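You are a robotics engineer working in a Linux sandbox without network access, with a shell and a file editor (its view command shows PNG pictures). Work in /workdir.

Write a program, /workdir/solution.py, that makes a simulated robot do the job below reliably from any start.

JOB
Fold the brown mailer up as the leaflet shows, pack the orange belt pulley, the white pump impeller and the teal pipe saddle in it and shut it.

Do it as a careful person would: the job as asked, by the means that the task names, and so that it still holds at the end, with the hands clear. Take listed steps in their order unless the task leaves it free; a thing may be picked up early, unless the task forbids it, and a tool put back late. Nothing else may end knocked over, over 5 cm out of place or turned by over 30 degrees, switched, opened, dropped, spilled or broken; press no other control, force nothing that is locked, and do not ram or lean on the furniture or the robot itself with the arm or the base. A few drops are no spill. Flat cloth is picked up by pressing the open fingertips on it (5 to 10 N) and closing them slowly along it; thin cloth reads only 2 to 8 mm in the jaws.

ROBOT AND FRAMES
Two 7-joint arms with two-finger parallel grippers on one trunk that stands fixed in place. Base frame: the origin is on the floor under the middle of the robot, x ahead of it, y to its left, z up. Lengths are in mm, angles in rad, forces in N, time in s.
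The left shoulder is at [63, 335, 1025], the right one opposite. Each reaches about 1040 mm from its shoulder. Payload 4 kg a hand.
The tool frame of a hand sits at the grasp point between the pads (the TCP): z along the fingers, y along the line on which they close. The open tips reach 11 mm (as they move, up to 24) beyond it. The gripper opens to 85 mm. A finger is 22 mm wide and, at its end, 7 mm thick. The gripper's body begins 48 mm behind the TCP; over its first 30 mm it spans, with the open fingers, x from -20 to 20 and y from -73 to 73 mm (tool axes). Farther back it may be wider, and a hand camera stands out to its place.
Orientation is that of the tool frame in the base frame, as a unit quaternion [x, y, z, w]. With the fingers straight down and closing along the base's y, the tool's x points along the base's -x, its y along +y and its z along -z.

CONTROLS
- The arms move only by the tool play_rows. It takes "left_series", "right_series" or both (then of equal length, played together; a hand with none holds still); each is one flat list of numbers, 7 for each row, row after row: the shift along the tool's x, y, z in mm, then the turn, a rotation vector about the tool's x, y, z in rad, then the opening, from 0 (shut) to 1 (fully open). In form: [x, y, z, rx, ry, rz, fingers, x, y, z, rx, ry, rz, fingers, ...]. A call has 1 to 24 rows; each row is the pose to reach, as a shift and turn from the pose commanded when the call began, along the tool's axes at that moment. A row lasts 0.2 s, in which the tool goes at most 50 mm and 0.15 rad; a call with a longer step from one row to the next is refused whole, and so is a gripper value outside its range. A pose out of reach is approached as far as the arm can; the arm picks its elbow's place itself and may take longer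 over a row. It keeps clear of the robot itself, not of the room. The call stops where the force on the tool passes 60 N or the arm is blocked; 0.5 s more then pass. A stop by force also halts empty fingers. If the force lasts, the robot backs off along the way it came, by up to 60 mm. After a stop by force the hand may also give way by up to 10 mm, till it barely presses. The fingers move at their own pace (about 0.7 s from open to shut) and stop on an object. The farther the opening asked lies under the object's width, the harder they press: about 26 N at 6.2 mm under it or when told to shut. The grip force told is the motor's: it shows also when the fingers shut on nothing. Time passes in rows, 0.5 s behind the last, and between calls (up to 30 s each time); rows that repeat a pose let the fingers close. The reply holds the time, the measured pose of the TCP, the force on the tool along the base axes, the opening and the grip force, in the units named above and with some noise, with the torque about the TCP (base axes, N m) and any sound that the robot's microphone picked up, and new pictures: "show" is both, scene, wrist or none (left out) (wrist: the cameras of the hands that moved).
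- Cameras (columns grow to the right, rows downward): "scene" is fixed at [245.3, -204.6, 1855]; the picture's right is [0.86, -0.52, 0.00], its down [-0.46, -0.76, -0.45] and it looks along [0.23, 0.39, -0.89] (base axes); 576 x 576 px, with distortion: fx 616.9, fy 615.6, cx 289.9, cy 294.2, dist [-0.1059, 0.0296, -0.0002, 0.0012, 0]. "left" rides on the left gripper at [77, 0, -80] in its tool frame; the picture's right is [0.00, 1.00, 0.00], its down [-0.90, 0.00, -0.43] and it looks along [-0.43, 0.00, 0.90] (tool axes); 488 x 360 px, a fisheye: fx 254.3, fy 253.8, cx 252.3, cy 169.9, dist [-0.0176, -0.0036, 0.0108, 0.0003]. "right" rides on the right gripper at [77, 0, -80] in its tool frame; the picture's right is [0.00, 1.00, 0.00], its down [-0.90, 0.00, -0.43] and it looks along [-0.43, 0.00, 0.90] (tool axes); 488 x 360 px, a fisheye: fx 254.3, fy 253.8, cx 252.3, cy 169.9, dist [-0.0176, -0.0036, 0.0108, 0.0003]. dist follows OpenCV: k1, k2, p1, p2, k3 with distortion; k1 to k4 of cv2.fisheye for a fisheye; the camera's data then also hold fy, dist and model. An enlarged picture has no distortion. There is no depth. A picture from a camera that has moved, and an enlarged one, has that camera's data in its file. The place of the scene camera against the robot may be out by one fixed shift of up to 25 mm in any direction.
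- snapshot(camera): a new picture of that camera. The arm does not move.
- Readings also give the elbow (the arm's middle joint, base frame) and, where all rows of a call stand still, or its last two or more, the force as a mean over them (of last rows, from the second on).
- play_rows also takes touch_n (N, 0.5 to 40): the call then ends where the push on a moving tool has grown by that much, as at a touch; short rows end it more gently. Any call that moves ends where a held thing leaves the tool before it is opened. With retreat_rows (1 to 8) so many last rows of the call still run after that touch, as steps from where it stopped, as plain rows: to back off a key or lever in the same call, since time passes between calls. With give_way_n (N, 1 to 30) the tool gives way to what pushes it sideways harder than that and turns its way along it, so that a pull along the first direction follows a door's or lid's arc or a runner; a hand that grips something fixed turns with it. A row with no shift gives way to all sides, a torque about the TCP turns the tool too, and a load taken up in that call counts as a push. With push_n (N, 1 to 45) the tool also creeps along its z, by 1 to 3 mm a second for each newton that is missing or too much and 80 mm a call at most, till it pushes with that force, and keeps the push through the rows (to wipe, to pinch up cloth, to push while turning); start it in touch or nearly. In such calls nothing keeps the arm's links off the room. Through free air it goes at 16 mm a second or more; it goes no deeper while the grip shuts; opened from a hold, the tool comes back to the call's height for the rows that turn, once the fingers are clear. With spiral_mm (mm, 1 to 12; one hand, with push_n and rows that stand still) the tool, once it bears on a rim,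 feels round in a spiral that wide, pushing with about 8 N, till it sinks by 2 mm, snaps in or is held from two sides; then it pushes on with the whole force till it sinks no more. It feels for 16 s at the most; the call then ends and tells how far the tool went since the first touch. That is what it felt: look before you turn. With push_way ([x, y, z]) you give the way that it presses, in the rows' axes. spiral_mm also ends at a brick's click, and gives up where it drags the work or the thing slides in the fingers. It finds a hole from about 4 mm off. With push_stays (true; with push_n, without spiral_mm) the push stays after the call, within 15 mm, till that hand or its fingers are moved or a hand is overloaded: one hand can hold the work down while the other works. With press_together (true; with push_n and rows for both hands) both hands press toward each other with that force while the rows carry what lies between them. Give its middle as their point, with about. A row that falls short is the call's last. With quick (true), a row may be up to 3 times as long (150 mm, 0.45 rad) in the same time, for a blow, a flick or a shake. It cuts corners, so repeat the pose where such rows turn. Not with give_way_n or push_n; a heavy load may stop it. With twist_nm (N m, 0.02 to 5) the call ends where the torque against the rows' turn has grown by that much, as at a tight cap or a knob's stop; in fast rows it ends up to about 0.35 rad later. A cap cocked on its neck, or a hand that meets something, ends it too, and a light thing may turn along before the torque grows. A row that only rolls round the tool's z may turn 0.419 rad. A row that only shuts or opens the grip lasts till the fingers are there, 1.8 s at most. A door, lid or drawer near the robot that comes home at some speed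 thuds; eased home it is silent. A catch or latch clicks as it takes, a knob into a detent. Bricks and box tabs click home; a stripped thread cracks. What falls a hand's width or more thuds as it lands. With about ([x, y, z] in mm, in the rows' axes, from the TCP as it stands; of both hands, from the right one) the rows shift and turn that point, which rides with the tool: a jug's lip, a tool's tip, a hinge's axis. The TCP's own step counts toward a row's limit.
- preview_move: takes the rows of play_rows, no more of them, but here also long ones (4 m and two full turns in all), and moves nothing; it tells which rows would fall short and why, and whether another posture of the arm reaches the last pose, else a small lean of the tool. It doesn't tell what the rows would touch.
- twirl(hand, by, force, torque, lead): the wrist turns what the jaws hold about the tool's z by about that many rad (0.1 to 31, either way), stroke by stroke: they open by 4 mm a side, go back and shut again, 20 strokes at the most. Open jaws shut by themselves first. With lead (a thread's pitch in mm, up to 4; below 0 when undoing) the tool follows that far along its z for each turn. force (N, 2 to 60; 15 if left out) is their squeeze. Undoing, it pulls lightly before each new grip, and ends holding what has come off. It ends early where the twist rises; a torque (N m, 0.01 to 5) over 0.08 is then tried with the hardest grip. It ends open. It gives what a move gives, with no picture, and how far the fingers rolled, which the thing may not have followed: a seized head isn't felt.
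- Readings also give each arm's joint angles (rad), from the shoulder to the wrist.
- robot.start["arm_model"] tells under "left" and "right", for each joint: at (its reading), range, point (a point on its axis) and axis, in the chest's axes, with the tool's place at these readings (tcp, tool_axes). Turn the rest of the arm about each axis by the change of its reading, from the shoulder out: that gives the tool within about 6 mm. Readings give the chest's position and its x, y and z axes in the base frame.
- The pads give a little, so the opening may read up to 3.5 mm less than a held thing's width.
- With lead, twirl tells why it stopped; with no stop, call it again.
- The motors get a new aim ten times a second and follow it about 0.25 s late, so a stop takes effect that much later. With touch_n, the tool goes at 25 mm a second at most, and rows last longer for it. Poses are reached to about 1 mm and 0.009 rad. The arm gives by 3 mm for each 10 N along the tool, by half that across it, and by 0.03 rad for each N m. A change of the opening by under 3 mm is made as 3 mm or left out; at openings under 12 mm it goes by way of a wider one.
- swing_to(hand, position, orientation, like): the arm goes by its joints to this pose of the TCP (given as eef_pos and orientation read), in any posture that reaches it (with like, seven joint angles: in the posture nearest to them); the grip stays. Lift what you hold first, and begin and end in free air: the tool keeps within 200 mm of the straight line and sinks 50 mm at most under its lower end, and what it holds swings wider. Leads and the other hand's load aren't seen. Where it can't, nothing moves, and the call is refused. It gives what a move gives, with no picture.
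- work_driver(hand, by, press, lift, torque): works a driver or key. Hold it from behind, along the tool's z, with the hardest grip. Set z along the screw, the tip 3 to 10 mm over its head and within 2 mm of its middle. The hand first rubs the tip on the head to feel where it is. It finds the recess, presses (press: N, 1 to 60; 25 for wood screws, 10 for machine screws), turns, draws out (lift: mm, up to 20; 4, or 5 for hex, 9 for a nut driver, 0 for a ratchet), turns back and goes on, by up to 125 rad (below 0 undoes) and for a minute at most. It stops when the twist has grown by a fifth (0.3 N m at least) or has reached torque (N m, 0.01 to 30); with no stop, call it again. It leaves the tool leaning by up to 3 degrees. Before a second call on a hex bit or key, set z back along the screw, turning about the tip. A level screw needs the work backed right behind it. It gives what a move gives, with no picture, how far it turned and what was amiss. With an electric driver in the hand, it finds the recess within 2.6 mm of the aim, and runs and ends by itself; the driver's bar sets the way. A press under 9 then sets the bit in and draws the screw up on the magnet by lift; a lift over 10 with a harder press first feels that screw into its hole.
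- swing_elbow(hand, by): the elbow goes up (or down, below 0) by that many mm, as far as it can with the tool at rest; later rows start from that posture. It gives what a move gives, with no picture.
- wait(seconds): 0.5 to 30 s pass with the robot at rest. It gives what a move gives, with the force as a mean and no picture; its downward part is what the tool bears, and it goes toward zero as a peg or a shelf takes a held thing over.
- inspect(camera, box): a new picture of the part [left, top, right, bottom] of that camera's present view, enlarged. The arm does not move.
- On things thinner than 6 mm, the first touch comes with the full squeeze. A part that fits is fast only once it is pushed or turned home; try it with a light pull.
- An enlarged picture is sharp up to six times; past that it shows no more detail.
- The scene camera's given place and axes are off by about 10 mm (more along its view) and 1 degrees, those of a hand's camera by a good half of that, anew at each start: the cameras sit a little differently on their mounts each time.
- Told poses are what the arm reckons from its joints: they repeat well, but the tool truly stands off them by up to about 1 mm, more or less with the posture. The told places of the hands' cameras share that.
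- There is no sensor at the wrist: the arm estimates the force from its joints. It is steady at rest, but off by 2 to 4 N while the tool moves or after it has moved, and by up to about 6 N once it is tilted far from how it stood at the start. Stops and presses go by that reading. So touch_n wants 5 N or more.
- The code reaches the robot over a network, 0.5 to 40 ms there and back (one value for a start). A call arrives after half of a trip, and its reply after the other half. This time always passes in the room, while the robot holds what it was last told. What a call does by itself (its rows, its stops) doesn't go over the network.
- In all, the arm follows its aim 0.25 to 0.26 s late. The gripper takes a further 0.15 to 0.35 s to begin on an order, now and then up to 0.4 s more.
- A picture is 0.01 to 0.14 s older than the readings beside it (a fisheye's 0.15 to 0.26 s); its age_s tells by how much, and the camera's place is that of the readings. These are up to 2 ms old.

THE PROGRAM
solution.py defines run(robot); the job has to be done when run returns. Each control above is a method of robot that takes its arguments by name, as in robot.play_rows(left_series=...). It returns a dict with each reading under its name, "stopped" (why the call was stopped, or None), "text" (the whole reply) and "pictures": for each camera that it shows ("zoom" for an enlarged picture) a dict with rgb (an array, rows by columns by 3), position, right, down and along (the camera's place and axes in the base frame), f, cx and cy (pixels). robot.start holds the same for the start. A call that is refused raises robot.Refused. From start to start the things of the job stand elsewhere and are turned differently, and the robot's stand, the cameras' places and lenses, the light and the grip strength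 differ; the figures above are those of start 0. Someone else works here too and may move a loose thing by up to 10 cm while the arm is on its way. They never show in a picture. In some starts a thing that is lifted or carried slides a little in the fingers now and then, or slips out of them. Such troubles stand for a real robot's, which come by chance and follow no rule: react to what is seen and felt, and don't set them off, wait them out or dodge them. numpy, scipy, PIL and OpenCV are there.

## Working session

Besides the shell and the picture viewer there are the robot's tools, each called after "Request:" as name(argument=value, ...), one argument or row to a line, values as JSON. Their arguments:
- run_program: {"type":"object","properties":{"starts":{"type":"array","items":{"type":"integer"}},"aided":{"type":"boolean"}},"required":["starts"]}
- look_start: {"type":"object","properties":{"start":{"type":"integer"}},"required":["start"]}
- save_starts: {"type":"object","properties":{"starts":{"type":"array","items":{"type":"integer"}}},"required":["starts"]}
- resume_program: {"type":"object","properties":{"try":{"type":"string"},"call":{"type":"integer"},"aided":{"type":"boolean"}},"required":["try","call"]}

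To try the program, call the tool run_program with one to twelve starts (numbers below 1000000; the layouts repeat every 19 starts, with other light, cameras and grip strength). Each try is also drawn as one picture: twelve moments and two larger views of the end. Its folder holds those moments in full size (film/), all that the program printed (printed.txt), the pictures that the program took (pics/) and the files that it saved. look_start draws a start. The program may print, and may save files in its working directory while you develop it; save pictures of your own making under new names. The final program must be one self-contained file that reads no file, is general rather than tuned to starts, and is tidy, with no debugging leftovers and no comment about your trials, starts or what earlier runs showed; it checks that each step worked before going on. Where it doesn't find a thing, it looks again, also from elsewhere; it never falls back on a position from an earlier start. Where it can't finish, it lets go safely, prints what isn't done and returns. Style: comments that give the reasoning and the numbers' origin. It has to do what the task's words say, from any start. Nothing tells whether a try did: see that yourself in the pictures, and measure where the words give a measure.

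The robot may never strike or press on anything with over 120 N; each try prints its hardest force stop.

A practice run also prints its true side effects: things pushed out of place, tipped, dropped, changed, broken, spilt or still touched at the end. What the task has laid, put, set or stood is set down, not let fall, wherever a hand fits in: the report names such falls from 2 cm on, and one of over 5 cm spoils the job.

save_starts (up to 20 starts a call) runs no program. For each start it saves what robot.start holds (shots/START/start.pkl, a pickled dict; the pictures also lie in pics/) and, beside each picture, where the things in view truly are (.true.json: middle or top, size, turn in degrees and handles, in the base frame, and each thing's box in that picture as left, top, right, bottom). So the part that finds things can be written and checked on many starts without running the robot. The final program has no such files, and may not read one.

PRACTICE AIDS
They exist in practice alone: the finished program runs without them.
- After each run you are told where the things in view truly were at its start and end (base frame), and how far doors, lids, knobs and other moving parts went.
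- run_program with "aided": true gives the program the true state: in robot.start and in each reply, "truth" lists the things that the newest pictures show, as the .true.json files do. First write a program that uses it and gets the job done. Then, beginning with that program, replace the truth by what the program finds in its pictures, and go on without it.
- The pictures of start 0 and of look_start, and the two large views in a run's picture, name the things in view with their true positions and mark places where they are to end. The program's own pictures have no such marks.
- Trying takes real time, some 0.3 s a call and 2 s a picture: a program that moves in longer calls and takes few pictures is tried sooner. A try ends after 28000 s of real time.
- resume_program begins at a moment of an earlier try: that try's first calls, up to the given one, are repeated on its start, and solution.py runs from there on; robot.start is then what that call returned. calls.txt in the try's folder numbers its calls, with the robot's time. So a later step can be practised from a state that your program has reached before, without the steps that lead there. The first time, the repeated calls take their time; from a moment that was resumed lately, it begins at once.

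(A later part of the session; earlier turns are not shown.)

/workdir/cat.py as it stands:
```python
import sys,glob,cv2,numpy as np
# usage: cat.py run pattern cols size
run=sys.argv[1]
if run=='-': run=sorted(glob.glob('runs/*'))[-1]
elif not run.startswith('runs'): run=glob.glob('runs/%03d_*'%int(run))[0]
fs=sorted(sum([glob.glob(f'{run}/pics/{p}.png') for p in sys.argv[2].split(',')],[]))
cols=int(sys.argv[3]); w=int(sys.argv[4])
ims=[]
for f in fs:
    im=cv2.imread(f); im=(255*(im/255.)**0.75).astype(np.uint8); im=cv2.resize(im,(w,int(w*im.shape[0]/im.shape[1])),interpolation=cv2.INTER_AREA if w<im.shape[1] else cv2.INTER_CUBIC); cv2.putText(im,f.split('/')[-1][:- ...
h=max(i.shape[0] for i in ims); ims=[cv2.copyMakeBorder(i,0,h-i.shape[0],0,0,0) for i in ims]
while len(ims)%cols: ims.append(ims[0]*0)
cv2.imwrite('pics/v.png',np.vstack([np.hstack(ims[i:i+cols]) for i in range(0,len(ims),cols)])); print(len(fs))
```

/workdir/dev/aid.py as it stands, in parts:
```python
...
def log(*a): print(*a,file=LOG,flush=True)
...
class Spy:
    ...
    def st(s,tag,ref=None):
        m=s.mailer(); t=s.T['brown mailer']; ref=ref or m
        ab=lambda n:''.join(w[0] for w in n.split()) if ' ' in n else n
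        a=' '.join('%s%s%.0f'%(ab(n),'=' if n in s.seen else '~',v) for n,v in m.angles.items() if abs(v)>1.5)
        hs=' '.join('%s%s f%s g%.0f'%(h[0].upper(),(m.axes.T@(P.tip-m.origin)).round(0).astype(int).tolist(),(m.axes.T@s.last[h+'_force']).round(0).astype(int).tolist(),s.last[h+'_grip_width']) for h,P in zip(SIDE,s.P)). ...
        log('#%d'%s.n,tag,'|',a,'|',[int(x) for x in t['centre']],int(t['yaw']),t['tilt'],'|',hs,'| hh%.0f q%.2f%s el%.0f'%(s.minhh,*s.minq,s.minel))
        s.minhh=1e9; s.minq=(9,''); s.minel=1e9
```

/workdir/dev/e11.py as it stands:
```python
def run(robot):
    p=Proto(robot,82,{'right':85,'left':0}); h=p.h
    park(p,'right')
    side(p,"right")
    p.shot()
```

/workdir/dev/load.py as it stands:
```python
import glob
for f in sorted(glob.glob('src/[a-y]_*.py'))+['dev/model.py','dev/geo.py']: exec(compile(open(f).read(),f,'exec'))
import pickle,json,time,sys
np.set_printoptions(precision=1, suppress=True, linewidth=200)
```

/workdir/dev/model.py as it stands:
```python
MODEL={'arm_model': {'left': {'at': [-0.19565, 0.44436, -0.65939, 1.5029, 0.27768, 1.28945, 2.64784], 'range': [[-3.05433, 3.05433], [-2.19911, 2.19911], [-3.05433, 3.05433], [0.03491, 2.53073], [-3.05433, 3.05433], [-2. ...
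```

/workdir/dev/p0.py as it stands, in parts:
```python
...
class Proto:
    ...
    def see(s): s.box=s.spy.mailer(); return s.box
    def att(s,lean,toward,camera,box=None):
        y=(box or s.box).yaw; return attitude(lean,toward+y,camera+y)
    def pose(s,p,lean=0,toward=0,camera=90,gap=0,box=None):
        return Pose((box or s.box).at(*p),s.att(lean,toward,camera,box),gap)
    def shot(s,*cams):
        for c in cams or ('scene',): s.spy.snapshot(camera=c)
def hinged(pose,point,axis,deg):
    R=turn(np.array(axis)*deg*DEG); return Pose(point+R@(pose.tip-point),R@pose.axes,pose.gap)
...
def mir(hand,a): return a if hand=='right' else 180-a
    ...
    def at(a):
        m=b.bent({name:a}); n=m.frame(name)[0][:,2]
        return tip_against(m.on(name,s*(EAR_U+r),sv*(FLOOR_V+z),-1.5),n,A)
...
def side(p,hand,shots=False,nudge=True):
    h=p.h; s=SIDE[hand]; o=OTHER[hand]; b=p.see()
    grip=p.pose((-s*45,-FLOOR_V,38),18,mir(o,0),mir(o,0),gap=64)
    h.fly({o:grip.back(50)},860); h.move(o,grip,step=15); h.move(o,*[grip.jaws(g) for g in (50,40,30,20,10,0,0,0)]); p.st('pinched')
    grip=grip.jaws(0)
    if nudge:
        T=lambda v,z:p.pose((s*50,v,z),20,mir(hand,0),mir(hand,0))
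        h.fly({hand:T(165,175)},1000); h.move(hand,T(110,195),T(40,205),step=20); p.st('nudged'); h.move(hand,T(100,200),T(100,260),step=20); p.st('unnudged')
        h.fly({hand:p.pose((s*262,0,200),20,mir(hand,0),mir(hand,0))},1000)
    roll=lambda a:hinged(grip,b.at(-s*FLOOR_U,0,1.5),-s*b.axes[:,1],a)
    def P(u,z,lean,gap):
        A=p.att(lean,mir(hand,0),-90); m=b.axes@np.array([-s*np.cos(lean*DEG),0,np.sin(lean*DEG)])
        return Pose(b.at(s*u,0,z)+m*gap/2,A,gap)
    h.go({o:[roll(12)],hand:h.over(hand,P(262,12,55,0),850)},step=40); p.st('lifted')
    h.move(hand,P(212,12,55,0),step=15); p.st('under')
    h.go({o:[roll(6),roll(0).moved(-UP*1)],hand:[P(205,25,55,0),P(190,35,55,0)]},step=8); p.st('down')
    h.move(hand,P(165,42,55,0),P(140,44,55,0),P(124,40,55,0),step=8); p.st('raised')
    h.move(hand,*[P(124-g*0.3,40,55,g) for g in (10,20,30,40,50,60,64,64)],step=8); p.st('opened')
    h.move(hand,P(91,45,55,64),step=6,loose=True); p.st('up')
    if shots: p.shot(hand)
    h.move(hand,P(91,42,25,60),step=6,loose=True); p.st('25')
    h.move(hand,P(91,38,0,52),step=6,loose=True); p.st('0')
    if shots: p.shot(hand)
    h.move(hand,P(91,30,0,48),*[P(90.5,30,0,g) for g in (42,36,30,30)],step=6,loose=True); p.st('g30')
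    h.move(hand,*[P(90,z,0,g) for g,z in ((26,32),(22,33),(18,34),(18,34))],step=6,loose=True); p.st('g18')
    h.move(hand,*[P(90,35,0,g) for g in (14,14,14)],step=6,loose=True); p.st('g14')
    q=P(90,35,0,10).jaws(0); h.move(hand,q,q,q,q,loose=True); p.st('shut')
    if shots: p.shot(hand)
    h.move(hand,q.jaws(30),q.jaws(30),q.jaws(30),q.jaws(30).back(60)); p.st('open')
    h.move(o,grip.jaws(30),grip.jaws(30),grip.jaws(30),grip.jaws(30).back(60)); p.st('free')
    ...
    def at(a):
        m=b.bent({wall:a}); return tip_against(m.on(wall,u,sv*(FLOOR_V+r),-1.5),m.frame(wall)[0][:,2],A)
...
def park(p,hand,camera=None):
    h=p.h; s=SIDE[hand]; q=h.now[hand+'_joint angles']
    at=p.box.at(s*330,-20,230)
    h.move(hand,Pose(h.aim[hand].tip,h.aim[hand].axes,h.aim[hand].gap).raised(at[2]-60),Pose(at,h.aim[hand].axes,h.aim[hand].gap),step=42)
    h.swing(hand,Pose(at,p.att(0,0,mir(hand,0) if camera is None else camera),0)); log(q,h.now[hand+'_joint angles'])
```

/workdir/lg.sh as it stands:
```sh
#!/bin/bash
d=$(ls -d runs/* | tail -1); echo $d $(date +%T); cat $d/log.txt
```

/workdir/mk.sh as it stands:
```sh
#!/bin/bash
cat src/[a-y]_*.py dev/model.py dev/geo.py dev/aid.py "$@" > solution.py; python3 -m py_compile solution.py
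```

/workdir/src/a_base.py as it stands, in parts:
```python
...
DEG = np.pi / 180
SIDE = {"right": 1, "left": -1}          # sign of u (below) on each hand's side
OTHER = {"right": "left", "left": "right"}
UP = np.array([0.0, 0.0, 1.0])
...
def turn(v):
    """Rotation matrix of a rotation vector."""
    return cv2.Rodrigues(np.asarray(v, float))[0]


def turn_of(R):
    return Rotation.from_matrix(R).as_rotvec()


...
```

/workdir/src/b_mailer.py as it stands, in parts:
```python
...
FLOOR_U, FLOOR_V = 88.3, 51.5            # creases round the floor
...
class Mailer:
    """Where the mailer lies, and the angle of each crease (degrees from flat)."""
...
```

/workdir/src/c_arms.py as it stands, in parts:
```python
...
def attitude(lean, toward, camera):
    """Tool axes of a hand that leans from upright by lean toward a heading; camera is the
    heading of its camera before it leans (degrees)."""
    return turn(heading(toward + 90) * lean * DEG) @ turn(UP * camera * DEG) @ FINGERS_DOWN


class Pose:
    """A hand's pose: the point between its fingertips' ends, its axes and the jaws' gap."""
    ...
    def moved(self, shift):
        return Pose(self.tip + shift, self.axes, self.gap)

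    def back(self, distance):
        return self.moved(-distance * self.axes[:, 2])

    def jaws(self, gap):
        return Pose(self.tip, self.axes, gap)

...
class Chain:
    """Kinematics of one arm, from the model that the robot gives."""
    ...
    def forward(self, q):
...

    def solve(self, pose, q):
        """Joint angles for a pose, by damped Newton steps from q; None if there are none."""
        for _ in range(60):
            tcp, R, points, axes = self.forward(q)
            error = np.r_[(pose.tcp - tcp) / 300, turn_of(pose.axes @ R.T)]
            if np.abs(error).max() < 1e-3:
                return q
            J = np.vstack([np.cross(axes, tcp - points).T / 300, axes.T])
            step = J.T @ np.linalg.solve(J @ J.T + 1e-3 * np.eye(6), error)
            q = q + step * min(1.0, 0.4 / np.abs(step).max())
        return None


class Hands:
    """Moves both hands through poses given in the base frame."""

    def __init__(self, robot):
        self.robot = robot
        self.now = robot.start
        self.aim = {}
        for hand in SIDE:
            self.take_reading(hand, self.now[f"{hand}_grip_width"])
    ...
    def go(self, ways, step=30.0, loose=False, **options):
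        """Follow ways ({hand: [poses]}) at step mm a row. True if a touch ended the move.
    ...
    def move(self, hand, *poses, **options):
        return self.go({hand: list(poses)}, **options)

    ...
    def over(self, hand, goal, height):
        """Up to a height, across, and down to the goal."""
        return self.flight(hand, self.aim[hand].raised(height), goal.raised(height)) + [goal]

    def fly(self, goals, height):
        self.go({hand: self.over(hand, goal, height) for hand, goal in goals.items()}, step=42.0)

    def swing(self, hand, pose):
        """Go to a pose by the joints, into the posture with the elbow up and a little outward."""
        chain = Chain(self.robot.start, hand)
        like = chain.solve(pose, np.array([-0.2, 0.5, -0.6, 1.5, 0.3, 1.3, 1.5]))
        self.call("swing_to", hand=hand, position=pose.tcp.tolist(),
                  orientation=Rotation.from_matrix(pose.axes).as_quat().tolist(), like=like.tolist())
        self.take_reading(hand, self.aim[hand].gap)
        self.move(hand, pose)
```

Request:
resume_program(
  try="runs/023_start15",
  call=82,
  aided=true,
)

```text
start 15: the program crashed; ended at 233 s after 7 calls; force stops 0; side effects: parcel front is still touched; picture: runs/030_start15/film.png
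truly, at the start (base frame, mm): brown mailer middle [479.0, 160.0, 741.0], turned -87.0 degrees; orange belt pulley middle [561.0, -141.0, 752.0], turned -89.0 degrees; brown mailer inside top [483.0, 160.0, 743.0], turned -87.0 degrees; white pump impeller middle [631.0, -139.0, 752.0], turned -89.0 degrees; teal pipe saddle middle [701.0, -137.0, 752.0], turned -89.0 degrees; brown mailer left outer wall middle [472.0, 282.0, 741.0], turned to -0.0 degrees (shut 90.0, open 0.0); brown mailer left back ear middle [556.0, 272.0, 741.0], turned to 0.0 degrees (shut 90.0, open 0.0); brown mailer back wall middle [564.0, 165.0, 741.0], turned to -0.0 degrees (shut 90.0, open 0.0); brown mailer left wall top middle [469.0, 320.0, 741.0], turned to -0.0 degrees (shut 90.0, open 0.0); brown mailer left front ear middle [389.0, 262.0, 741.0], turned to -0.0 degrees (shut 90.0, open 0.0); brown mailer front wall middle [394.0, 155.0, 741.0], turned to 0.0 degrees (shut 90.0, open 0.0); grey order tray middle [631.0, -139.0, 744.0], turned -89.0 degrees; brown mailer left inner wall middle [467.0, 356.0, 741.0], turned to -0.0 degrees (shut 90.0, open 0.0); brown mailer right inner wall middle [491.0, -36.0, 741.0], turned to -0.0 degrees (shut 90.0, open 0.0); brown mailer left lid wing middle [642.0, 272.0, 741.0], turned to 0.0 degrees (shut 90.0, open 0.0); brown mailer lid middle [648.0, 170.0, 741.0], turned to -0.0 degrees (shut 90.0, open 0.0)
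truly, at the end (base frame, mm): brown mailer middle [447.0, 158.0, 741.0], turned -91.0 degrees; orange belt pulley middle [561.0, -141.0, 752.0], turned -89.0 degrees; brown mailer inside top [451.0, 158.0, 743.0], turned -91.0 degrees; white pump impeller middle [631.0, -139.0, 752.0], turned -89.0 degrees; teal pipe saddle middle [701.0, -137.0, 752.0], turned -89.0 degrees; brown mailer left front ear middle [420.0, 245.0, 774.0], turned to 85.9 degrees (shut 90.0, open 0.0); brown mailer front wall middle [396.0, 159.0, 775.0], turned to 89.6 degrees (shut 90.0, open 0.0); brown mailer left back ear middle [491.0, 243.0, 780.0], turned to 86.9 degrees (shut 90.0, open 0.0); brown mailer left outer wall middle [449.0, 280.0, 742.0], turned to 0.0 degrees (shut 90.0, open 0.0); brown mailer back wall middle [511.0, 157.0, 773.0], turned to 68.8 degrees (shut 90.0, open 0.0); brown mailer left wall top middle [450.0, 318.0, 742.0], turned to 0.1 degrees (shut 90.0, open 0.0); brown mailer right front ear middle [417.0, 71.0, 774.0], turned to 85.0 degrees (shut 90.0, open 0.0); brown mailer left lid wing middle [543.0, 258.0, 851.0], turned to 0.1 degrees (shut 90.0, open 0.0); brown mailer lid middle [542.0, 156.0, 851.0], turned to -0.1 degrees (shut 90.0, open 0.0); brown mailer left inner wall middle [450.0, 354.0, 742.0], turned to -0.2 degrees (shut 90.0, open 0.0); brown mailer right back ear middle [488.0, 71.0, 780.0], turned to 87.1 degrees (shut 90.0, open 0.0)
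truly, parts that move: brown mailer left outer wall turns from 90 (shut) to 0 (open) degrees: -0 at the start, -0 to -0 on the way, 0 at the end; brown mailer left back ear turns from 90 (shut) to 0 (open) degrees: 0 at the start, 0 to 87 on the way, 86.9 at the end; brown mailer back wall turns from 90 (shut) to 0 (open) degrees: -0 at the start, -0 to 68.8 on the way, 68.8 at the end; brown mailer left wall top turns from 90 (shut) to 0 (open) degrees: -0 at the start, -0 to 0.1 on the way, 0.1 at the end; brown mailer left front ear turns from 90 (shut) to 0 (open) degrees: -0 at the start, -0 to 86 on the way, 85.9 at the end; brown mailer front wall turns from 90 (shut) to 0 (open) degrees: 0 at the start, 0 to 89.6 on the way, 89.6 at the end; brown mailer left inner wall turns from 90 (shut) to 0 (open) degrees: -0 at the start, -0.2 to -0 on the way, -0.2 at the end; brown mailer right inner wall turns from 90 (shut) to 0 (open) degrees: -0 at the start, -0.1 to -0 on the way, -0.1 at the end
Traceback (most recent call last):
  File "solution.py", line 505, in run
    side(p,"right")
    ~~~~^^^^^^^^^^^
  File "solution.py", line 461, in side
    h.fly({hand:T(165,175)},1000); h.move(hand,T(110,195),T(40,205),step=20); p.st('nudged'); h.move(hand,T(100,200),T(100,260),step=20); p.st('unnudged')
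    ~~~~~^^^^^^^^^^^^^^^^^^^^^^^^
  File "solution.py", line 303, in fly
    self.go({hand: self.over(hand, goal, height) for hand, goal in goals.items()}, step=42.0)
    ~~~~~~~^^^^^^^^^^^^^^^^^^^^^^^^^^^^^^^^^^^^^^^^^^^^^^^^^^^^^^^^^^^^^^^^^^^^^^^^^^^^^^^^^^
  File "solution.py", line 268, in go
    raise Trouble(stopped)
<run_path>.Trouble: right hand out of reach, approached as far as the arm can: row 1 (row 1: joint 6, 7 at its end (1 is at the shoulder); short by 18.0 mm and 0.0 rad)
```

```bash
cd /workdir; ./lg.sh
```

```text
runs/030_start15 02:57:21
[1.321, 1.141, 1.337, 1.625, 1.998, -1.337, -2.943] [-0.265, 1.264, -2.119, 1.71, 1.145, 2.039, 3.06]
#88 pinched | front=90 back=69 rfe=85 rbe=87 lfe=86 lbe=87 | [447, 158, 741] -91 0 | R[331,-21,230] f[-2,-2,-1] g0 L[-44,-52,39] f[-1,0,1] g3 | hh261 q-0.01r7 el1157
   #89 right hand out of reach, approached as far as the arm can: row 1 (row 1: joint 6, 7 at its end (1 is at the shoulder); short by 18.0 mm and 0.0 rad)
```

```bash
cd /workdir; python3 - <<'E'
s=open('src/c_arms.py').read()
i=s.index('    def solve(self'); j=s.index('class Hands')
s=s[:i]+'''    def posture(self, pose):
        """Joint angles for a pose with the elbow up, by damped Newton steps from such a posture.
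        The last joint is made cheap, so that it alone takes up the roll about the tool."""
        q = np.array([-0.2, 0.5, -0.5, 1.5, 0.3, 1.3, 0.0])
        ease = np.array([1, 1, 0.5, 1, 1, 1, 10.0])
        for _ in range(80):
            tcp, R, points, axes = self.forward(q)
            error = np.r_[(pose.tcp - tcp) / 300, turn_of(pose.axes @ R.T)]
            J = np.vstack([np.cross(axes, tcp - points).T / 300, axes.T]) * ease
            step = ease * (J.T @ np.linalg.solve(J @ J.T + 1e-3 * np.eye(6), error))
            q = q + step * min(1.0, 0.3 / max(np.abs(step).max(), 1e-9))
        return (q + np.pi) % (2 * np.pi) - np.pi


'''+s[j:]
s=s.replace('''        chain = Chain(self.robot.start, hand)
        like = chain.solve(pose, np.array([-0.2, 0.5, -0.6, 1.5, 0.3, 1.3, 1.5]))
''','''        like = Chain(self.robot.start, hand).posture(pose)
''')
open('src/c_arms.py','w').write(s)
E
cat > dev/t6.py <<'E'
exec(open('dev/load.py').read())
np.set_printoptions(precision=2)
b=Mailer([440,160,740],-90)
for hand,s in SIDE.items():
    c=Chain(MODEL,hand)
    for pos in ((330,-20,230),(90,0,35)):
      for cam in (0,45,90,180,-90):
        cm=cam if s==1 else 180-cam
        P=Pose(b.at(s*pos[0],pos[1],pos[2]),attitude(0,0,cm-90),0); q=c.posture(P); print(hand,pos,cam,q,np.linalg.norm(c.forward(q)[0]-P.tcp).round(1),c.forward(q)[2][3].round())
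E
python3 dev/t6.py
```

```text
right (330, -20, 230) 0 [-0.01  0.31 -0.56  1.72  0.18  1.16 -2.17] 0.0 [ 184. -338. 1427.]
right (330, -20, 230) 45 [-0.01  0.31 -0.56  1.72  0.18  1.16 -1.38] 0.0 [ 184. -338. 1427.]
right (330, -20, 230) 90 [-0.01  0.31 -0.56  1.72  0.18  1.16 -0.6 ] 0.0 [ 184. -338. 1427.]
right (330, -20, 230) 180 [-0.01  0.31 -0.56  1.72  0.18  1.16  0.97] 0.0 [ 184. -338. 1427.]
right (330, -20, 230) -90 [-0.01  0.31 -0.56  1.72  0.18  1.16  2.55] 0.0 [ 184. -338. 1427.]
right (90, 0, 35) 0 [ 0.52  0.91 -0.54  1.42  0.52  0.96 -2.76] 0.0 [ 349. -173. 1287.]
right (90, 0, 35) 45 [ 0.52  0.91 -0.55  1.42  0.52  0.96 -1.98] 0.0 [ 350. -173. 1286.]
right (90, 0, 35) 90 [ 0.51  0.91 -0.55  1.42  0.53  0.96 -1.2 ] 0.0 [ 350. -173. 1286.]
right (90, 0, 35) 180 [ 0.51  0.91 -0.55  1.42  0.53  0.96  0.37] 0.0 [ 351. -174. 1286.]
right (90, 0, 35) -90 [ 0.51  0.91 -0.56  1.42  0.53  0.96  1.94] 0.0 [ 351. -174. 1285.]
left (330, -20, 230) 0 [-0.76  0.29 -0.44  1.72  0.13  1.16 -1.29] 0.0 [ 141.  415. 1429.]
left (330, -20, 230) 45 [-0.76  0.29 -0.44  1.72  0.13  1.16 -0.5 ] 0.0 [ 141.  416. 1429.]
left (330, -20, 230) 90 [-0.76  0.29 -0.44  1.72  0.13  1.16  0.28] 0.0 [ 141.  416. 1429.]
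left (330, -20, 230) 180 [-0.76  0.29 -0.44  1.72  0.13  1.16  1.86] 0.0 [ 141.  415. 1429.]
left (330, -20, 230) -90 [-0.76  0.29 -0.44  1.72  0.13  1.16 -2.86] 0.0 [ 141.  415. 1429.]
left (90, 0, 35) 0 [-0.14  0.64 -0.49  2.02  0.51  0.61 -2.26] 0.0 [ 304.  371. 1365.]
left (90, 0, 35) 45 [-0.14  0.64 -0.49  2.02  0.51  0.61 -1.48] 0.0 [ 304.  371. 1365.]
left (90, 0, 35) 90 [-0.14  0.64 -0.49  2.02  0.51  0.61 -0.69] 0.0 [ 304.  371. 1365.]
left (90, 0, 35) 180 [-0.15  0.64 -0.49  2.02  0.52  0.61  0.87] 0.0 [ 305.  372. 1365.]
left (90, 0, 35) -90 [-0.15  0.64 -0.5   2.02  0.52  0.61  2.44] 0.0 [ 305.  373. 1364.]
```

```bash
cd /workdir; sed -i "s/park(p,'right')/park(p,'right',90)/" dev/e11.py; python3 - <<'E'
s=open('/workdir/dev/p0.py').read()
s=s.replace("T=lambda v,z:p.pose((s*50,v,z),20,mir(hand,0),mir(hand,0))","T=lambda v,z:p.pose((s*50,v,z),20,mir(hand,0),90)")
s=s.replace("h.fly({hand:p.pose((s*262,0,200),20,mir(hand,0),mir(hand,0))},1000)","h.fly({hand:p.pose((s*262,0,200),20,mir(hand,0),-90)},1000)")
open('/workdir/dev/p0.py','w').write(s)
E
./mk.sh dev/p0.py dev/e11.py
```

```text
(no output)
```

Request:
resume_program(
  try="runs/023_start15",
  call=82,
  aided=true,
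)

```text
start 15: the program ran to its end; ended at 270 s after 26 calls; force stops 0; side effects: none; picture: runs/031_start15/film.png
truly, at the start (base frame, mm): brown mailer middle [479.0, 160.0, 741.0], turned -87.0 degrees; orange belt pulley middle [561.0, -141.0, 752.0], turned -89.0 degrees; brown mailer inside top [483.0, 160.0, 743.0], turned -87.0 degrees; white pump impeller middle [631.0, -139.0, 752.0], turned -89.0 degrees; teal pipe saddle middle [701.0, -137.0, 752.0], turned -89.0 degrees; brown mailer left outer wall middle [472.0, 282.0, 741.0], turned to -0.0 degrees (shut 90.0, open 0.0); brown mailer left back ear middle [556.0, 272.0, 741.0], turned to 0.0 degrees (shut 90.0, open 0.0); brown mailer back wall middle [564.0, 165.0, 741.0], turned to -0.0 degrees (shut 90.0, open 0.0); brown mailer left wall top middle [469.0, 320.0, 741.0], turned to -0.0 degrees (shut 90.0, open 0.0); brown mailer left front ear middle [389.0, 262.0, 741.0], turned to -0.0 degrees (shut 90.0, open 0.0); brown mailer front wall middle [394.0, 155.0, 741.0], turned to 0.0 degrees (shut 90.0, open 0.0); grey order tray middle [631.0, -139.0, 744.0], turned -89.0 degrees; brown mailer left inner wall middle [467.0, 356.0, 741.0], turned to -0.0 degrees (shut 90.0, open 0.0); brown mailer right inner wall middle [491.0, -36.0, 741.0], turned to -0.0 degrees (shut 90.0, open 0.0); brown mailer left lid wing middle [642.0, 272.0, 741.0], turned to 0.0 degrees (shut 90.0, open 0.0); brown mailer lid middle [648.0, 170.0, 741.0], turned to -0.0 degrees (shut 90.0, open 0.0)
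truly, at the end (base frame, mm): brown mailer middle [447.0, 160.0, 741.0], turned -91.0 degrees; orange belt pulley middle [561.0, -141.0, 752.0], turned -89.0 degrees; brown mailer inside top [451.0, 160.0, 743.0], turned -91.0 degrees; white pump impeller middle [631.0, -139.0, 752.0], turned -89.0 degrees; teal pipe saddle middle [701.0, -137.0, 752.0], turned -89.0 degrees; brown mailer right inner wall middle [445.0, 58.0, 816.0], turned to 67.8 degrees (shut 90.0, open 0.0); brown mailer right wall top middle [445.0, 28.0, 798.0], turned to 35.3 degrees (shut 90.0, open 0.0); brown mailer left front ear middle [413.0, 247.0, 778.0], turned to 85.8 degrees (shut 90.0, open 0.0); brown mailer right lid wing middle [527.0, 56.0, 855.0], turned to 0.1 degrees (shut 90.0, open 0.0); brown mailer right front ear middle [410.0, 73.0, 778.0], turned to 85.1 degrees (shut 90.0, open 0.0); brown mailer right back ear middle [484.0, 72.0, 779.0], turned to 85.8 degrees (shut 90.0, open 0.0); brown mailer right outer wall middle [445.0, 50.0, 768.0], turned to 50.7 degrees (shut 90.0, open 0.0); brown mailer front wall middle [389.0, 161.0, 775.0], turned to 79.0 degrees (shut 90.0, open 0.0); brown mailer lid middle [529.0, 158.0, 855.0], turned to 0.6 degrees (shut 90.0, open 0.0); brown mailer left back ear middle [487.0, 245.0, 779.0], turned to 86.8 degrees (shut 90.0, open 0.0); brown mailer back wall middle [507.0, 159.0, 774.0], turned to 74.6 degrees (shut 90.0, open 0.0)
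truly, parts that move: brown mailer left outer wall turns from 90 (shut) to 0 (open) degrees: -0 at the start, -0 to 10.2 on the way, 0.3 at the end; brown mailer left back ear turns from 90 (shut) to 0 (open) degrees: 0 at the start, 0 to 87 on the way, 86.8 at the end; brown mailer back wall turns from 90 (shut) to 0 (open) degrees: -0 at the start, -0 to 92.7 on the way, 74.6 at the end; brown mailer left wall top turns from 90 (shut) to 0 (open) degrees: -0 at the start, -0 to 0.3 on the way, 0.3 at the end; brown mailer left front ear turns from 90 (shut) to 0 (open) degrees: -0 at the start, -0 to 86 on the way, 85.8 at the end; brown mailer front wall turns from 90 (shut) to 0 (open) degrees: 0 at the start, 0 to 91.9 on the way, 79 at the end; brown mailer left inner wall turns from 90 (shut) to 0 (open) degrees: -0 at the start, -0.2 to -0 on the way, -0.2 at the end; brown mailer right inner wall turns from 90 (shut) to 0 (open) degrees: -0 at the start, -0.1 to 122 on the way, 67.8 at the end
```

```bash
cd /workdir; ./lg.sh
```

```text
runs/031_start15 02:59:19
[1.321, 1.141, 1.337, 1.625, 1.998, -1.337, -2.943] [-0.021, 0.307, -0.559, 1.721, 0.171, 1.162, -0.599]
#88 pinched | front=90 back=69 rfe=85 rbe=87 lfe=86 lbe=87 | [447, 159, 741] -91 0 | R[332,-21,230] f[-1,-2,1] g0 L[-42,-52,39] f[1,2,1] g3 | hh261 q0.11r7 el1194
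#90 nudged | front=92 back=93 lid=4 rfe=85 rbe~87 lfe=86 lbe=87 | [447, 159, 743] -91 2 | R[52,39,206] f[1,0,0] g0 L[-42,-52,39] f[1,1,1] g3 | hh105 q0.33l4 el1274
#91 unnudged | front=90 back=79 rfe=85 rbe=87 lfe=86 lbe=87 | [447, 159, 741] -91 0 | R[53,100,261] f[1,-2,0] g0 L[-42,-52,39] f[1,1,1] g3 | hh164 q0.33l4 el1334
#94 lifted | front=90 back=77 rfe=85 rbe~87 lfe=86 lbe=87 lo=10 | [446, 162, 757] -91 10 | R[265,0,12] f[1,0,-2] g0 L[-49,-51,47] f[0,0,-2] g3 | hh280 q0.33l4 el1008
#95 under | front=90 back=77 rfe=85 rbe~87 lfe=86 lbe=87 lo=10 | [446, 162, 757] -91 10 | R[216,-1,12] f[-1,-1,-2] g0 L[-49,-51,47] f[0,0,-2] g3 | hh259 q0.34l4 el1036
#96 down | front=90 back=76 rfe=85 rbe=87 ro=20 rt=9 ri=8 lfe=86 lbe=87 | [447, 160, 741] -91 0 | R[192,-1,35] f[0,-2,-4] g0 L[-42,-52,39] f[-1,1,-1] g3 | hh225 q0.33l4 el1066
#97 raised | front=90 back=75 rfe=86 rbe=87 ro=54 rt=8 ri=3 lfe=86 lbe=87 | [448, 163, 741] -90 0 | R[133,-2,49] f[14,-2,15] g0 L[-42,-52,38] f[-6,1,2] g3 | hh168 q0.33l4 el1118
#98 opened | front=90 back=74 rfe=90 rbe=90 ro=90 rt=19 ri=9 lfe=86 lbe=87 | [448, 161, 741] -90 0 | R[91,-3,68] f[2,1,-1] g66 L[-42,-52,38] f[-1,1,2] g3 | hh112 q0.33l4 el1166
#99 up | front=90 back=74 rfe=90 rbe=90 ro=90 rt=21 ri=10 lfe=86 lbe=87 | [448, 161, 742] -90 0 | R[78,-3,73] f[2,-2,-3] g67 L[-43,-52,38] f[-2,1,2] g3 | hh101 q0.33l4 el1174
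#100 25 | front=90 back=74 rfe=90 rbe=92 ro=90 rt=50 ri=30 lfe=86 lbe=87 | [447, 161, 741] -90 0 | R[67,-2,59] f[2,-2,1] g64 L[-43,-51,38] f[-1,2,2] g3 | hh77 q0.33l4 el1251
#101 0 | front=90 back=74 rfe=90 rbe=96 ro=90 rt=70 ri=49 lfe=86 lbe=87 | [447, 161, 741] -90 0 | R[67,-2,42] f[2,-3,6] g56 L[-42,-51,38] f[0,2,2] g3 | hh48 q0.33l4 el1237
#102 g30 | front=90 back=74 rfe=89 rbe=90 ro=89 rt=63 ri=101 lfe=86 lbe=87 | [447, 160, 741] -91 0 | R[74,-1,37] f[-1,-2,8] g41 L[-41,-52,39] f[1,2,2] g3 | hh55 q0.33l4 el1241
#103 g18 | front=90 back=74 rfe=89 rbe=89 ro=89 rt=60 ri=109 lfe=86 lbe=87 | [447, 159, 741] -91 0 | R[77,-1,42] f[-7,-2,9] g35 L[-41,-52,39] f[4,2,2] g3 | hh60 q0.33l4 el1244
#104 g14 | front=90 back=75 rfe=89 rbe=89 ro=90 rt=55 ri=111 lfe=86 lbe=87 | [447, 159, 741] -91 0 | R[82,-1,41] f[-1,-4,7] g16 L[-42,-52,39] f[4,2,2] g3 | hh64 q0.33l4 el1246
#105 shut | front=90 back=75 rfe=90 rbe=90 ro=90 rt=57 ri=122 lfe=86 lbe=87 | [447, 159, 741] -91 0 | R[85,-1,39] f[0,-3,4] g9 L[-42,-52,39] f[3,2,2] g3 | hh66 q0.33l4 el1246
#106 open | front=90 back~75 rfe=86 rbe=86 ro=51 rt=35 ri=68 lfe=86 lbe=87 | [446, 159, 742] -91 0 | R[86,1,97] f[-1,-2,-1] g30 L[-43,-51,38] f[2,1,2] g3 | hh59 q0.33l4 el1273
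#107 free | front=79 back=75 rfe=85 rbe=86 ro=51 rt=35 ri=68 lfe=86 lbe=87 | [447, 160, 741] -91 0 | R[87,0,96] f[-1,-2,0] g30 L[-61,-52,95] f[1,2,-2] g30 | hh85 q0.38l4 el1273
```

```bash
cd /workdir
cat >> dev/p0.py <<'E'
def ear_pinch(p,o):
    h=p.h; b=p.see(); s=SIDE[o]
    G=lambda z,g:p.pose((s*85.5,1.5,z),12,-90,-90,gap=g)
    h.fly({o:G(110,30)},900); h.move(o,G(26,30),step=15); h.move(o,G(26,0),G(26,0),G(26,0),G(26,0)); p.st('ears pinched'); p.shot(o)
    for z in (18,10,4):
        h.move(o,G(z,0),step=3,loose=True); p.st('drag%d'%z)
    p.shot(o)
    return G(6,0)
def side2(p,hand,grip):
    h=p.h; s=SIDE[hand]; o=OTHER[hand]; b=p.see()
    roll=lambda a:hinged(grip,b.at(-s*FLOOR_U,0,1.5),-s*b.axes[:,1],a)
    def P(u,z,lean,gap):
        A=p.att(lean,mir(hand,0),-90); A=turn(b.axes[:,0]*10*DEG)@A; m=b.axes@np.array([-s*np.cos(lean*DEG),0,np.sin(lean*DEG)])
        return Pose(b.at(s*u,-3,z)+m*gap/2,A,gap)
    h.go({o:[roll(12)],hand:h.over(hand,P(262,12,55,0),850)},step=40); p.st('lifted')
    h.move(hand,P(185,12,55,0),step=15); p.st('under')
    h.go({o:[roll(6),roll(0).moved(-UP*2)],hand:[P(165,15,55,0),P(150,20,55,0)]},step=8); p.st('down')
    h.move(hand,P(135,30,55,0),P(124,38,55,0),step=8); p.st('raised')
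    k=dict(step=6,loose=True)
    h.move(hand,*[P(124-g*0.3,40,55,g) for g in (10,20,30,40,50,60,64,64)],**k); p.st('opened')
    h.move(hand,P(91,45,55,64),**k); p.st('up')
    h.move(hand,P(91,42,25,60),**k); p.st('25')
    h.move(hand,P(91,38,0,52),**k); p.st('0')
    h.move(hand,P(91,30,0,48),*[P(90.5,30,0,g) for g in (42,36,30,30)],**k); p.st('g30')
    h.move(hand,*[P(90,z,0,g) for g,z in ((26,28),(22,26),(18,24),(18,24))],**k); p.st('g18')
    h.move(hand,*[P(90,22,0,g) for g in (14,14,14)],**k); p.st('g14')
    q=P(90,22,0,10).jaws(0); h.move(hand,q,q,q,q,**k); p.st('shut')
    p.shot(hand)
    h.move(hand,q.jaws(30),q.jaws(30),q.jaws(30),q.jaws(30).back(80)); p.st('open')
    h.move(o,grip.jaws(30),grip.jaws(30),grip.jaws(30),grip.jaws(30).back(90)); p.st('free')
E
cat > dev/e11.py <<'E'
def run(robot):
    p=Proto(robot,82,{'right':85,'left':0}); h=p.h
    park(p,'right',-90)
    h.move('left',h.aim['left'].moved([0,40,130])); h.swing('left',p.pose((-170,-30,200),0,0,-90))
    g=ear_pinch(p,'left')
    side2(p,"right",g)
    p.shot()
E
./mk.sh dev/p0.py dev/e11.py
```

```text
(no output)
```

Request:
resume_program(
  try="runs/023_start15",
  call=82,
  aided=true,
)

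```text
start 15: the program crashed; ended at 199 s after 2 calls; force stops 0; side effects: none; picture: runs/032_start15/film.png
truly, at the start (base frame, mm): brown mailer middle [479.0, 160.0, 741.0], turned -87.0 degrees; orange belt pulley middle [561.0, -141.0, 752.0], turned -89.0 degrees; brown mailer inside top [483.0, 160.0, 743.0], turned -87.0 degrees; white pump impeller middle [631.0, -139.0, 752.0], turned -89.0 degrees; teal pipe saddle middle [701.0, -137.0, 752.0], turned -89.0 degrees; brown mailer left outer wall middle [472.0, 282.0, 741.0], turned to -0.0 degrees (shut 90.0, open 0.0); brown mailer left back ear middle [556.0, 272.0, 741.0], turned to 0.0 degrees (shut 90.0, open 0.0); brown mailer back wall middle [564.0, 165.0, 741.0], turned to -0.0 degrees (shut 90.0, open 0.0); brown mailer left wall top middle [469.0, 320.0, 741.0], turned to -0.0 degrees (shut 90.0, open 0.0); brown mailer left front ear middle [389.0, 262.0, 741.0], turned to -0.0 degrees (shut 90.0, open 0.0); brown mailer front wall middle [394.0, 155.0, 741.0], turned to 0.0 degrees (shut 90.0, open 0.0); grey order tray middle [631.0, -139.0, 744.0], turned -89.0 degrees; brown mailer left inner wall middle [467.0, 356.0, 741.0], turned to -0.0 degrees (shut 90.0, open 0.0); brown mailer right inner wall middle [491.0, -36.0, 741.0], turned to -0.0 degrees (shut 90.0, open 0.0); brown mailer left lid wing middle [642.0, 272.0, 741.0], turned to 0.0 degrees (shut 90.0, open 0.0); brown mailer lid middle [648.0, 170.0, 741.0], turned to -0.0 degrees (shut 90.0, open 0.0)
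truly, at the end (base frame, mm): brown mailer middle [446.0, 157.0, 741.0], turned -91.0 degrees; orange belt pulley middle [561.0, -141.0, 752.0], turned -89.0 degrees; brown mailer inside top [450.0, 157.0, 743.0], turned -91.0 degrees; white pump impeller middle [631.0, -139.0, 752.0], turned -89.0 degrees; teal pipe saddle middle [701.0, -137.0, 752.0], turned -89.0 degrees; brown mailer left wall top middle [447.0, 317.0, 742.0], turned to 0.1 degrees (shut 90.0, open 0.0); brown mailer left inner wall middle [448.0, 353.0, 742.0], turned to -0.2 degrees (shut 90.0, open 0.0); brown mailer left outer wall middle [447.0, 279.0, 742.0], turned to 0.0 degrees (shut 90.0, open 0.0); brown mailer left back ear middle [489.0, 242.0, 780.0], turned to 87.0 degrees (shut 90.0, open 0.0); brown mailer left lid wing middle [541.0, 258.0, 851.0], turned to 0.1 degrees (shut 90.0, open 0.0); brown mailer left front ear middle [406.0, 244.0, 780.0], turned to 86.0 degrees (shut 90.0, open 0.0); brown mailer back wall middle [510.0, 156.0, 773.0], turned to 68.6 degrees (shut 90.0, open 0.0); brown mailer lid middle [540.0, 156.0, 851.0], turned to -0.1 degrees (shut 90.0, open 0.0); brown mailer front wall middle [383.0, 157.0, 773.0], turned to 70.3 degrees (shut 90.0, open 0.0); brown mailer tuck flap middle [570.0, 156.0, 926.0], turned to 0.0 degrees (shut 90.0, open 0.0); brown mailer right back ear middle [487.0, 70.0, 780.0], turned to 87.1 degrees (shut 90.0, open 0.0)
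truly, parts that move: brown mailer left outer wall turns from 90 (shut) to 0 (open) degrees: -0 at the start, -0 to -0 on the way, 0 at the end; brown mailer left back ear turns from 90 (shut) to 0 (open) degrees: 0 at the start, 0 to 87 on the way, 87 at the end; brown mailer back wall turns from 90 (shut) to 0 (open) degrees: -0 at the start, -0 to 68.6 on the way, 68.6 at the end; brown mailer left wall top turns from 90 (shut) to 0 (open) degrees: -0 at the start, -0 to 0.1 on the way, 0.1 at the end; brown mailer left front ear turns from 90 (shut) to 0 (open) degrees: -0 at the start, -0 to 86 on the way, 86 at the end; brown mailer front wall turns from 90 (shut) to 0 (open) degrees: 0 at the start, 0 to 70.3 on the way, 70.3 at the end; brown mailer left inner wall turns from 90 (shut) to 0 (open) degrees: -0 at the start, -0.2 to -0 on the way, -0.2 at the end; brown mailer right inner wall turns from 90 (shut) to 0 (open) degrees: -0 at the start, -0.1 to -0 on the way, -0.1 at the end
Traceback (most recent call last):
  File "solution.py", line 534, in run
    park(p,'right',-90)
    ~~~~^^^^^^^^^^^^^^^
  File "solution.py", line 501, in park
    h.swing(hand,Pose(at,p.att(0,0,mir(hand,0) if camera is None else camera),0)); log(q,h.now[hand+'_joint angles'])
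    ~~~~~~~^^^^^^^^^^^^^^^^^^^^^^^^^^^^^^^^^^^^^^^^^^^^^^^^^^^^^^^^^^^^^^^^^^^^^^
  File "solution.py", line 309, in swing
    self.call("swing_to", hand=hand, position=pose.tcp.tolist(),
    ~~~~~~~~~^^^^^^^^^^^^^^^^^^^^^^^^^^^^^^^^^^^^^^^^^^^^^^^^^^^
  File "solution.py", line 213, in call
    reply = getattr(self.robot, control)(**arguments)
  File "solution.py", line 398, in f
    return s.note(getattr(s.r,name)(**k))
                  ~~~~~~~~~~~~~~~~~^^^^^
Refused: it found no way there; nothing moved
```

```bash
cd /workdir; ./lg.sh; python3 cat.py - '*' 4 360
```

```text
runs/032_start15 03:03:17Traceback (most recent call last):
  File "/workdir/cat.py", line 11, in <module>
    h=max(i.shape[0] for i in ims); ims=[cv2.copyMakeBorder(i,0,h-i.shape[0],0,0,0) for i in ims]
ValueError: max() iterable argument is empty
```

View /workdir/pics/v.png

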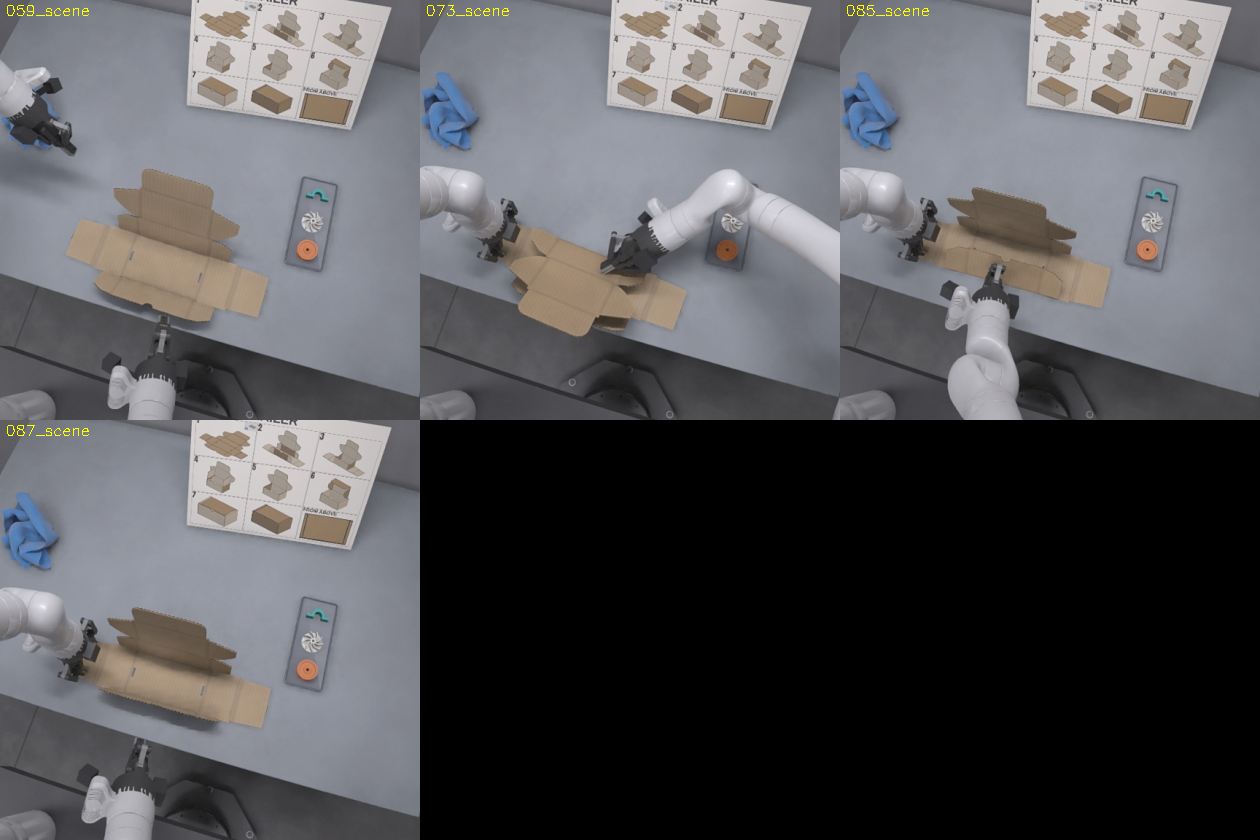

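```bash
cd /workdir; cat > dev/e11.py <<'E'
def run(robot):
    p=Proto(robot,82,{'right':85,'left':0}); h=p.h
    park(p,'right',90)
    h.fly({'right':p.pose((300,0,200),0,0,-90),'left':p.pose((-150,-30,200),0,0,-90)},900); log(h.now['left_joint angles'])
    g=ear_pinch(p,'left')
    side2(p,"right",g)
    p.shot()
E
./mk.sh dev/p0.py dev/e11.py
```

```text
(no output)
```

Request:
resume_program(
  try="runs/023_start15",
  call=82,
  aided=true,
)

```text
start 15: the program crashed; ended at 268 s after 27 calls; force stops 0; side effects: parcel left front ear is still touched; parcel left back ear is still touched; parcel right inner is still touched; picture: runs/033_start15/film.png
truly, at the start (base frame, mm): brown mailer middle [479.0, 160.0, 741.0], turned -87.0 degrees; orange belt pulley middle [561.0, -141.0, 752.0], turned -89.0 degrees; brown mailer inside top [483.0, 160.0, 743.0], turned -87.0 degrees; white pump impeller middle [631.0, -139.0, 752.0], turned -89.0 degrees; teal pipe saddle middle [701.0, -137.0, 752.0], turned -89.0 degrees; brown mailer left outer wall middle [472.0, 282.0, 741.0], turned to -0.0 degrees (shut 90.0, open 0.0); brown mailer left back ear middle [556.0, 272.0, 741.0], turned to 0.0 degrees (shut 90.0, open 0.0); brown mailer back wall middle [564.0, 165.0, 741.0], turned to -0.0 degrees (shut 90.0, open 0.0); brown mailer left wall top middle [469.0, 320.0, 741.0], turned to -0.0 degrees (shut 90.0, open 0.0); brown mailer left front ear middle [389.0, 262.0, 741.0], turned to -0.0 degrees (shut 90.0, open 0.0); brown mailer front wall middle [394.0, 155.0, 741.0], turned to 0.0 degrees (shut 90.0, open 0.0); grey order tray middle [631.0, -139.0, 744.0], turned -89.0 degrees; brown mailer left inner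 wall middle [467.0, 356.0, 741.0], turned to -0.0 degrees (shut 90.0, open 0.0); brown mailer right inner wall middle [491.0, -36.0, 741.0], turned to -0.0 degrees (shut 90.0, open 0.0); brown mailer left lid wing middle [642.0, 272.0, 741.0], turned to 0.0 degrees (shut 90.0, open 0.0); brown mailer lid middle [648.0, 170.0, 741.0], turned to -0.0 degrees (shut 90.0, open 0.0)
truly, at the end (base frame, mm): brown mailer middle [447.0, 152.0, 742.0], turned -89.0 degrees; orange belt pulley middle [561.0, -141.0, 752.0], turned -89.0 degrees; brown mailer inside top [451.0, 152.0, 743.0], turned -89.0 degrees; white pump impeller middle [631.0, -139.0, 752.0], turned -89.0 degrees; teal pipe saddle middle [701.0, -137.0, 752.0], turned -89.0 degrees; brown mailer left back ear middle [480.0, 239.0, 777.0], turned to 86.4 degrees (shut 90.0, open 0.0); brown mailer left front ear middle [409.0, 238.0, 778.0], turned to 84.2 degrees (shut 90.0, open 0.0); brown mailer right inner wall middle [448.0, 62.0, 812.0], turned to 79.4 degrees (shut 90.0, open 0.0); brown mailer left outer wall middle [445.0, 274.0, 742.0], turned to 0.7 degrees (shut 90.0, open 0.0); brown mailer right wall top middle [449.0, 29.0, 804.0], turned to 31.6 degrees (shut 90.0, open 0.0); brown mailer right front ear middle [412.0, 64.0, 778.0], turned to 85.5 degrees (shut 90.0, open 0.0); brown mailer right outer wall middle [449.0, 46.0, 771.0], turned to 59.9 degrees (shut 90.0, open 0.0); brown mailer left wall top middle [444.0, 311.0, 742.0], turned to 0.1 degrees (shut 90.0, open 0.0); brown mailer right back ear middle [483.0, 67.0, 777.0], turned to 88.0 degrees (shut 90.0, open 0.0); brown mailer right lid wing middle [519.0, 51.0, 857.0], turned to 0.1 degrees (shut 90.0, open 0.0);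 brown mailer back wall middle [504.0, 153.0, 775.0], turned to 80.7 degrees (shut 90.0, open 0.0)
truly, parts that move: brown mailer left outer wall turns from 90 (shut) to 0 (open) degrees: -0 at the start, -0 to 10.6 on the way, 0.7 at the end; brown mailer left back ear turns from 90 (shut) to 0 (open) degrees: 0 at the start, 0 to 95.5 on the way, 86.4 at the end; brown mailer back wall turns from 90 (shut) to 0 (open) degrees: -0 at the start, -0 to 80.7 on the way, 80.7 at the end; brown mailer left wall top turns from 90 (shut) to 0 (open) degrees: -0 at the start, -0 to 0.1 on the way, 0.1 at the end; brown mailer left front ear turns from 90 (shut) to 0 (open) degrees: -0 at the start, -0 to 93.6 on the way, 84.2 at the end; brown mailer front wall turns from 90 (shut) to 0 (open) degrees: 0 at the start, 0 to 78.2 on the way, 77.5 at the end; brown mailer left inner wall turns from 90 (shut) to 0 (open) degrees: -0 at the start, -0.2 to -0 on the way, -0.2 at the end; brown mailer right inner wall turns from 90 (shut) to 0 (open) degrees: -0 at the start, -76.6 to 131.2 on the way, 79.4 at the end
Traceback (most recent call last):
  File "solution.py", line 537, in run
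    side2(p,"right",g)
    ~~~~~^^^^^^^^^^^^^
  File "solution.py", line 530, in side2
    h.move(hand,q.jaws(30),q.jaws(30),q.jaws(30),q.jaws(30).back(80)); p.st('open')
    ~~~~~~^^^^^^^^^^^^^^^^^^^^^^^^^^^^^^^^^^^^^^^^^^^^^^^^^^^^^^^^^^^
  File "solution.py", line 274, in move
    return self.go({hand: list(poses)}, **options)
           ~~~~~~~^^^^^^^^^^^^^^^^^^^^^^^^^^^^^^^^
  File "solution.py", line 269, in go
    raise Trouble(stopped)
<run_path>.Trouble: stopped in row 7 (right hand): the held thing left the tool; the commanded pose is now the measured one
```

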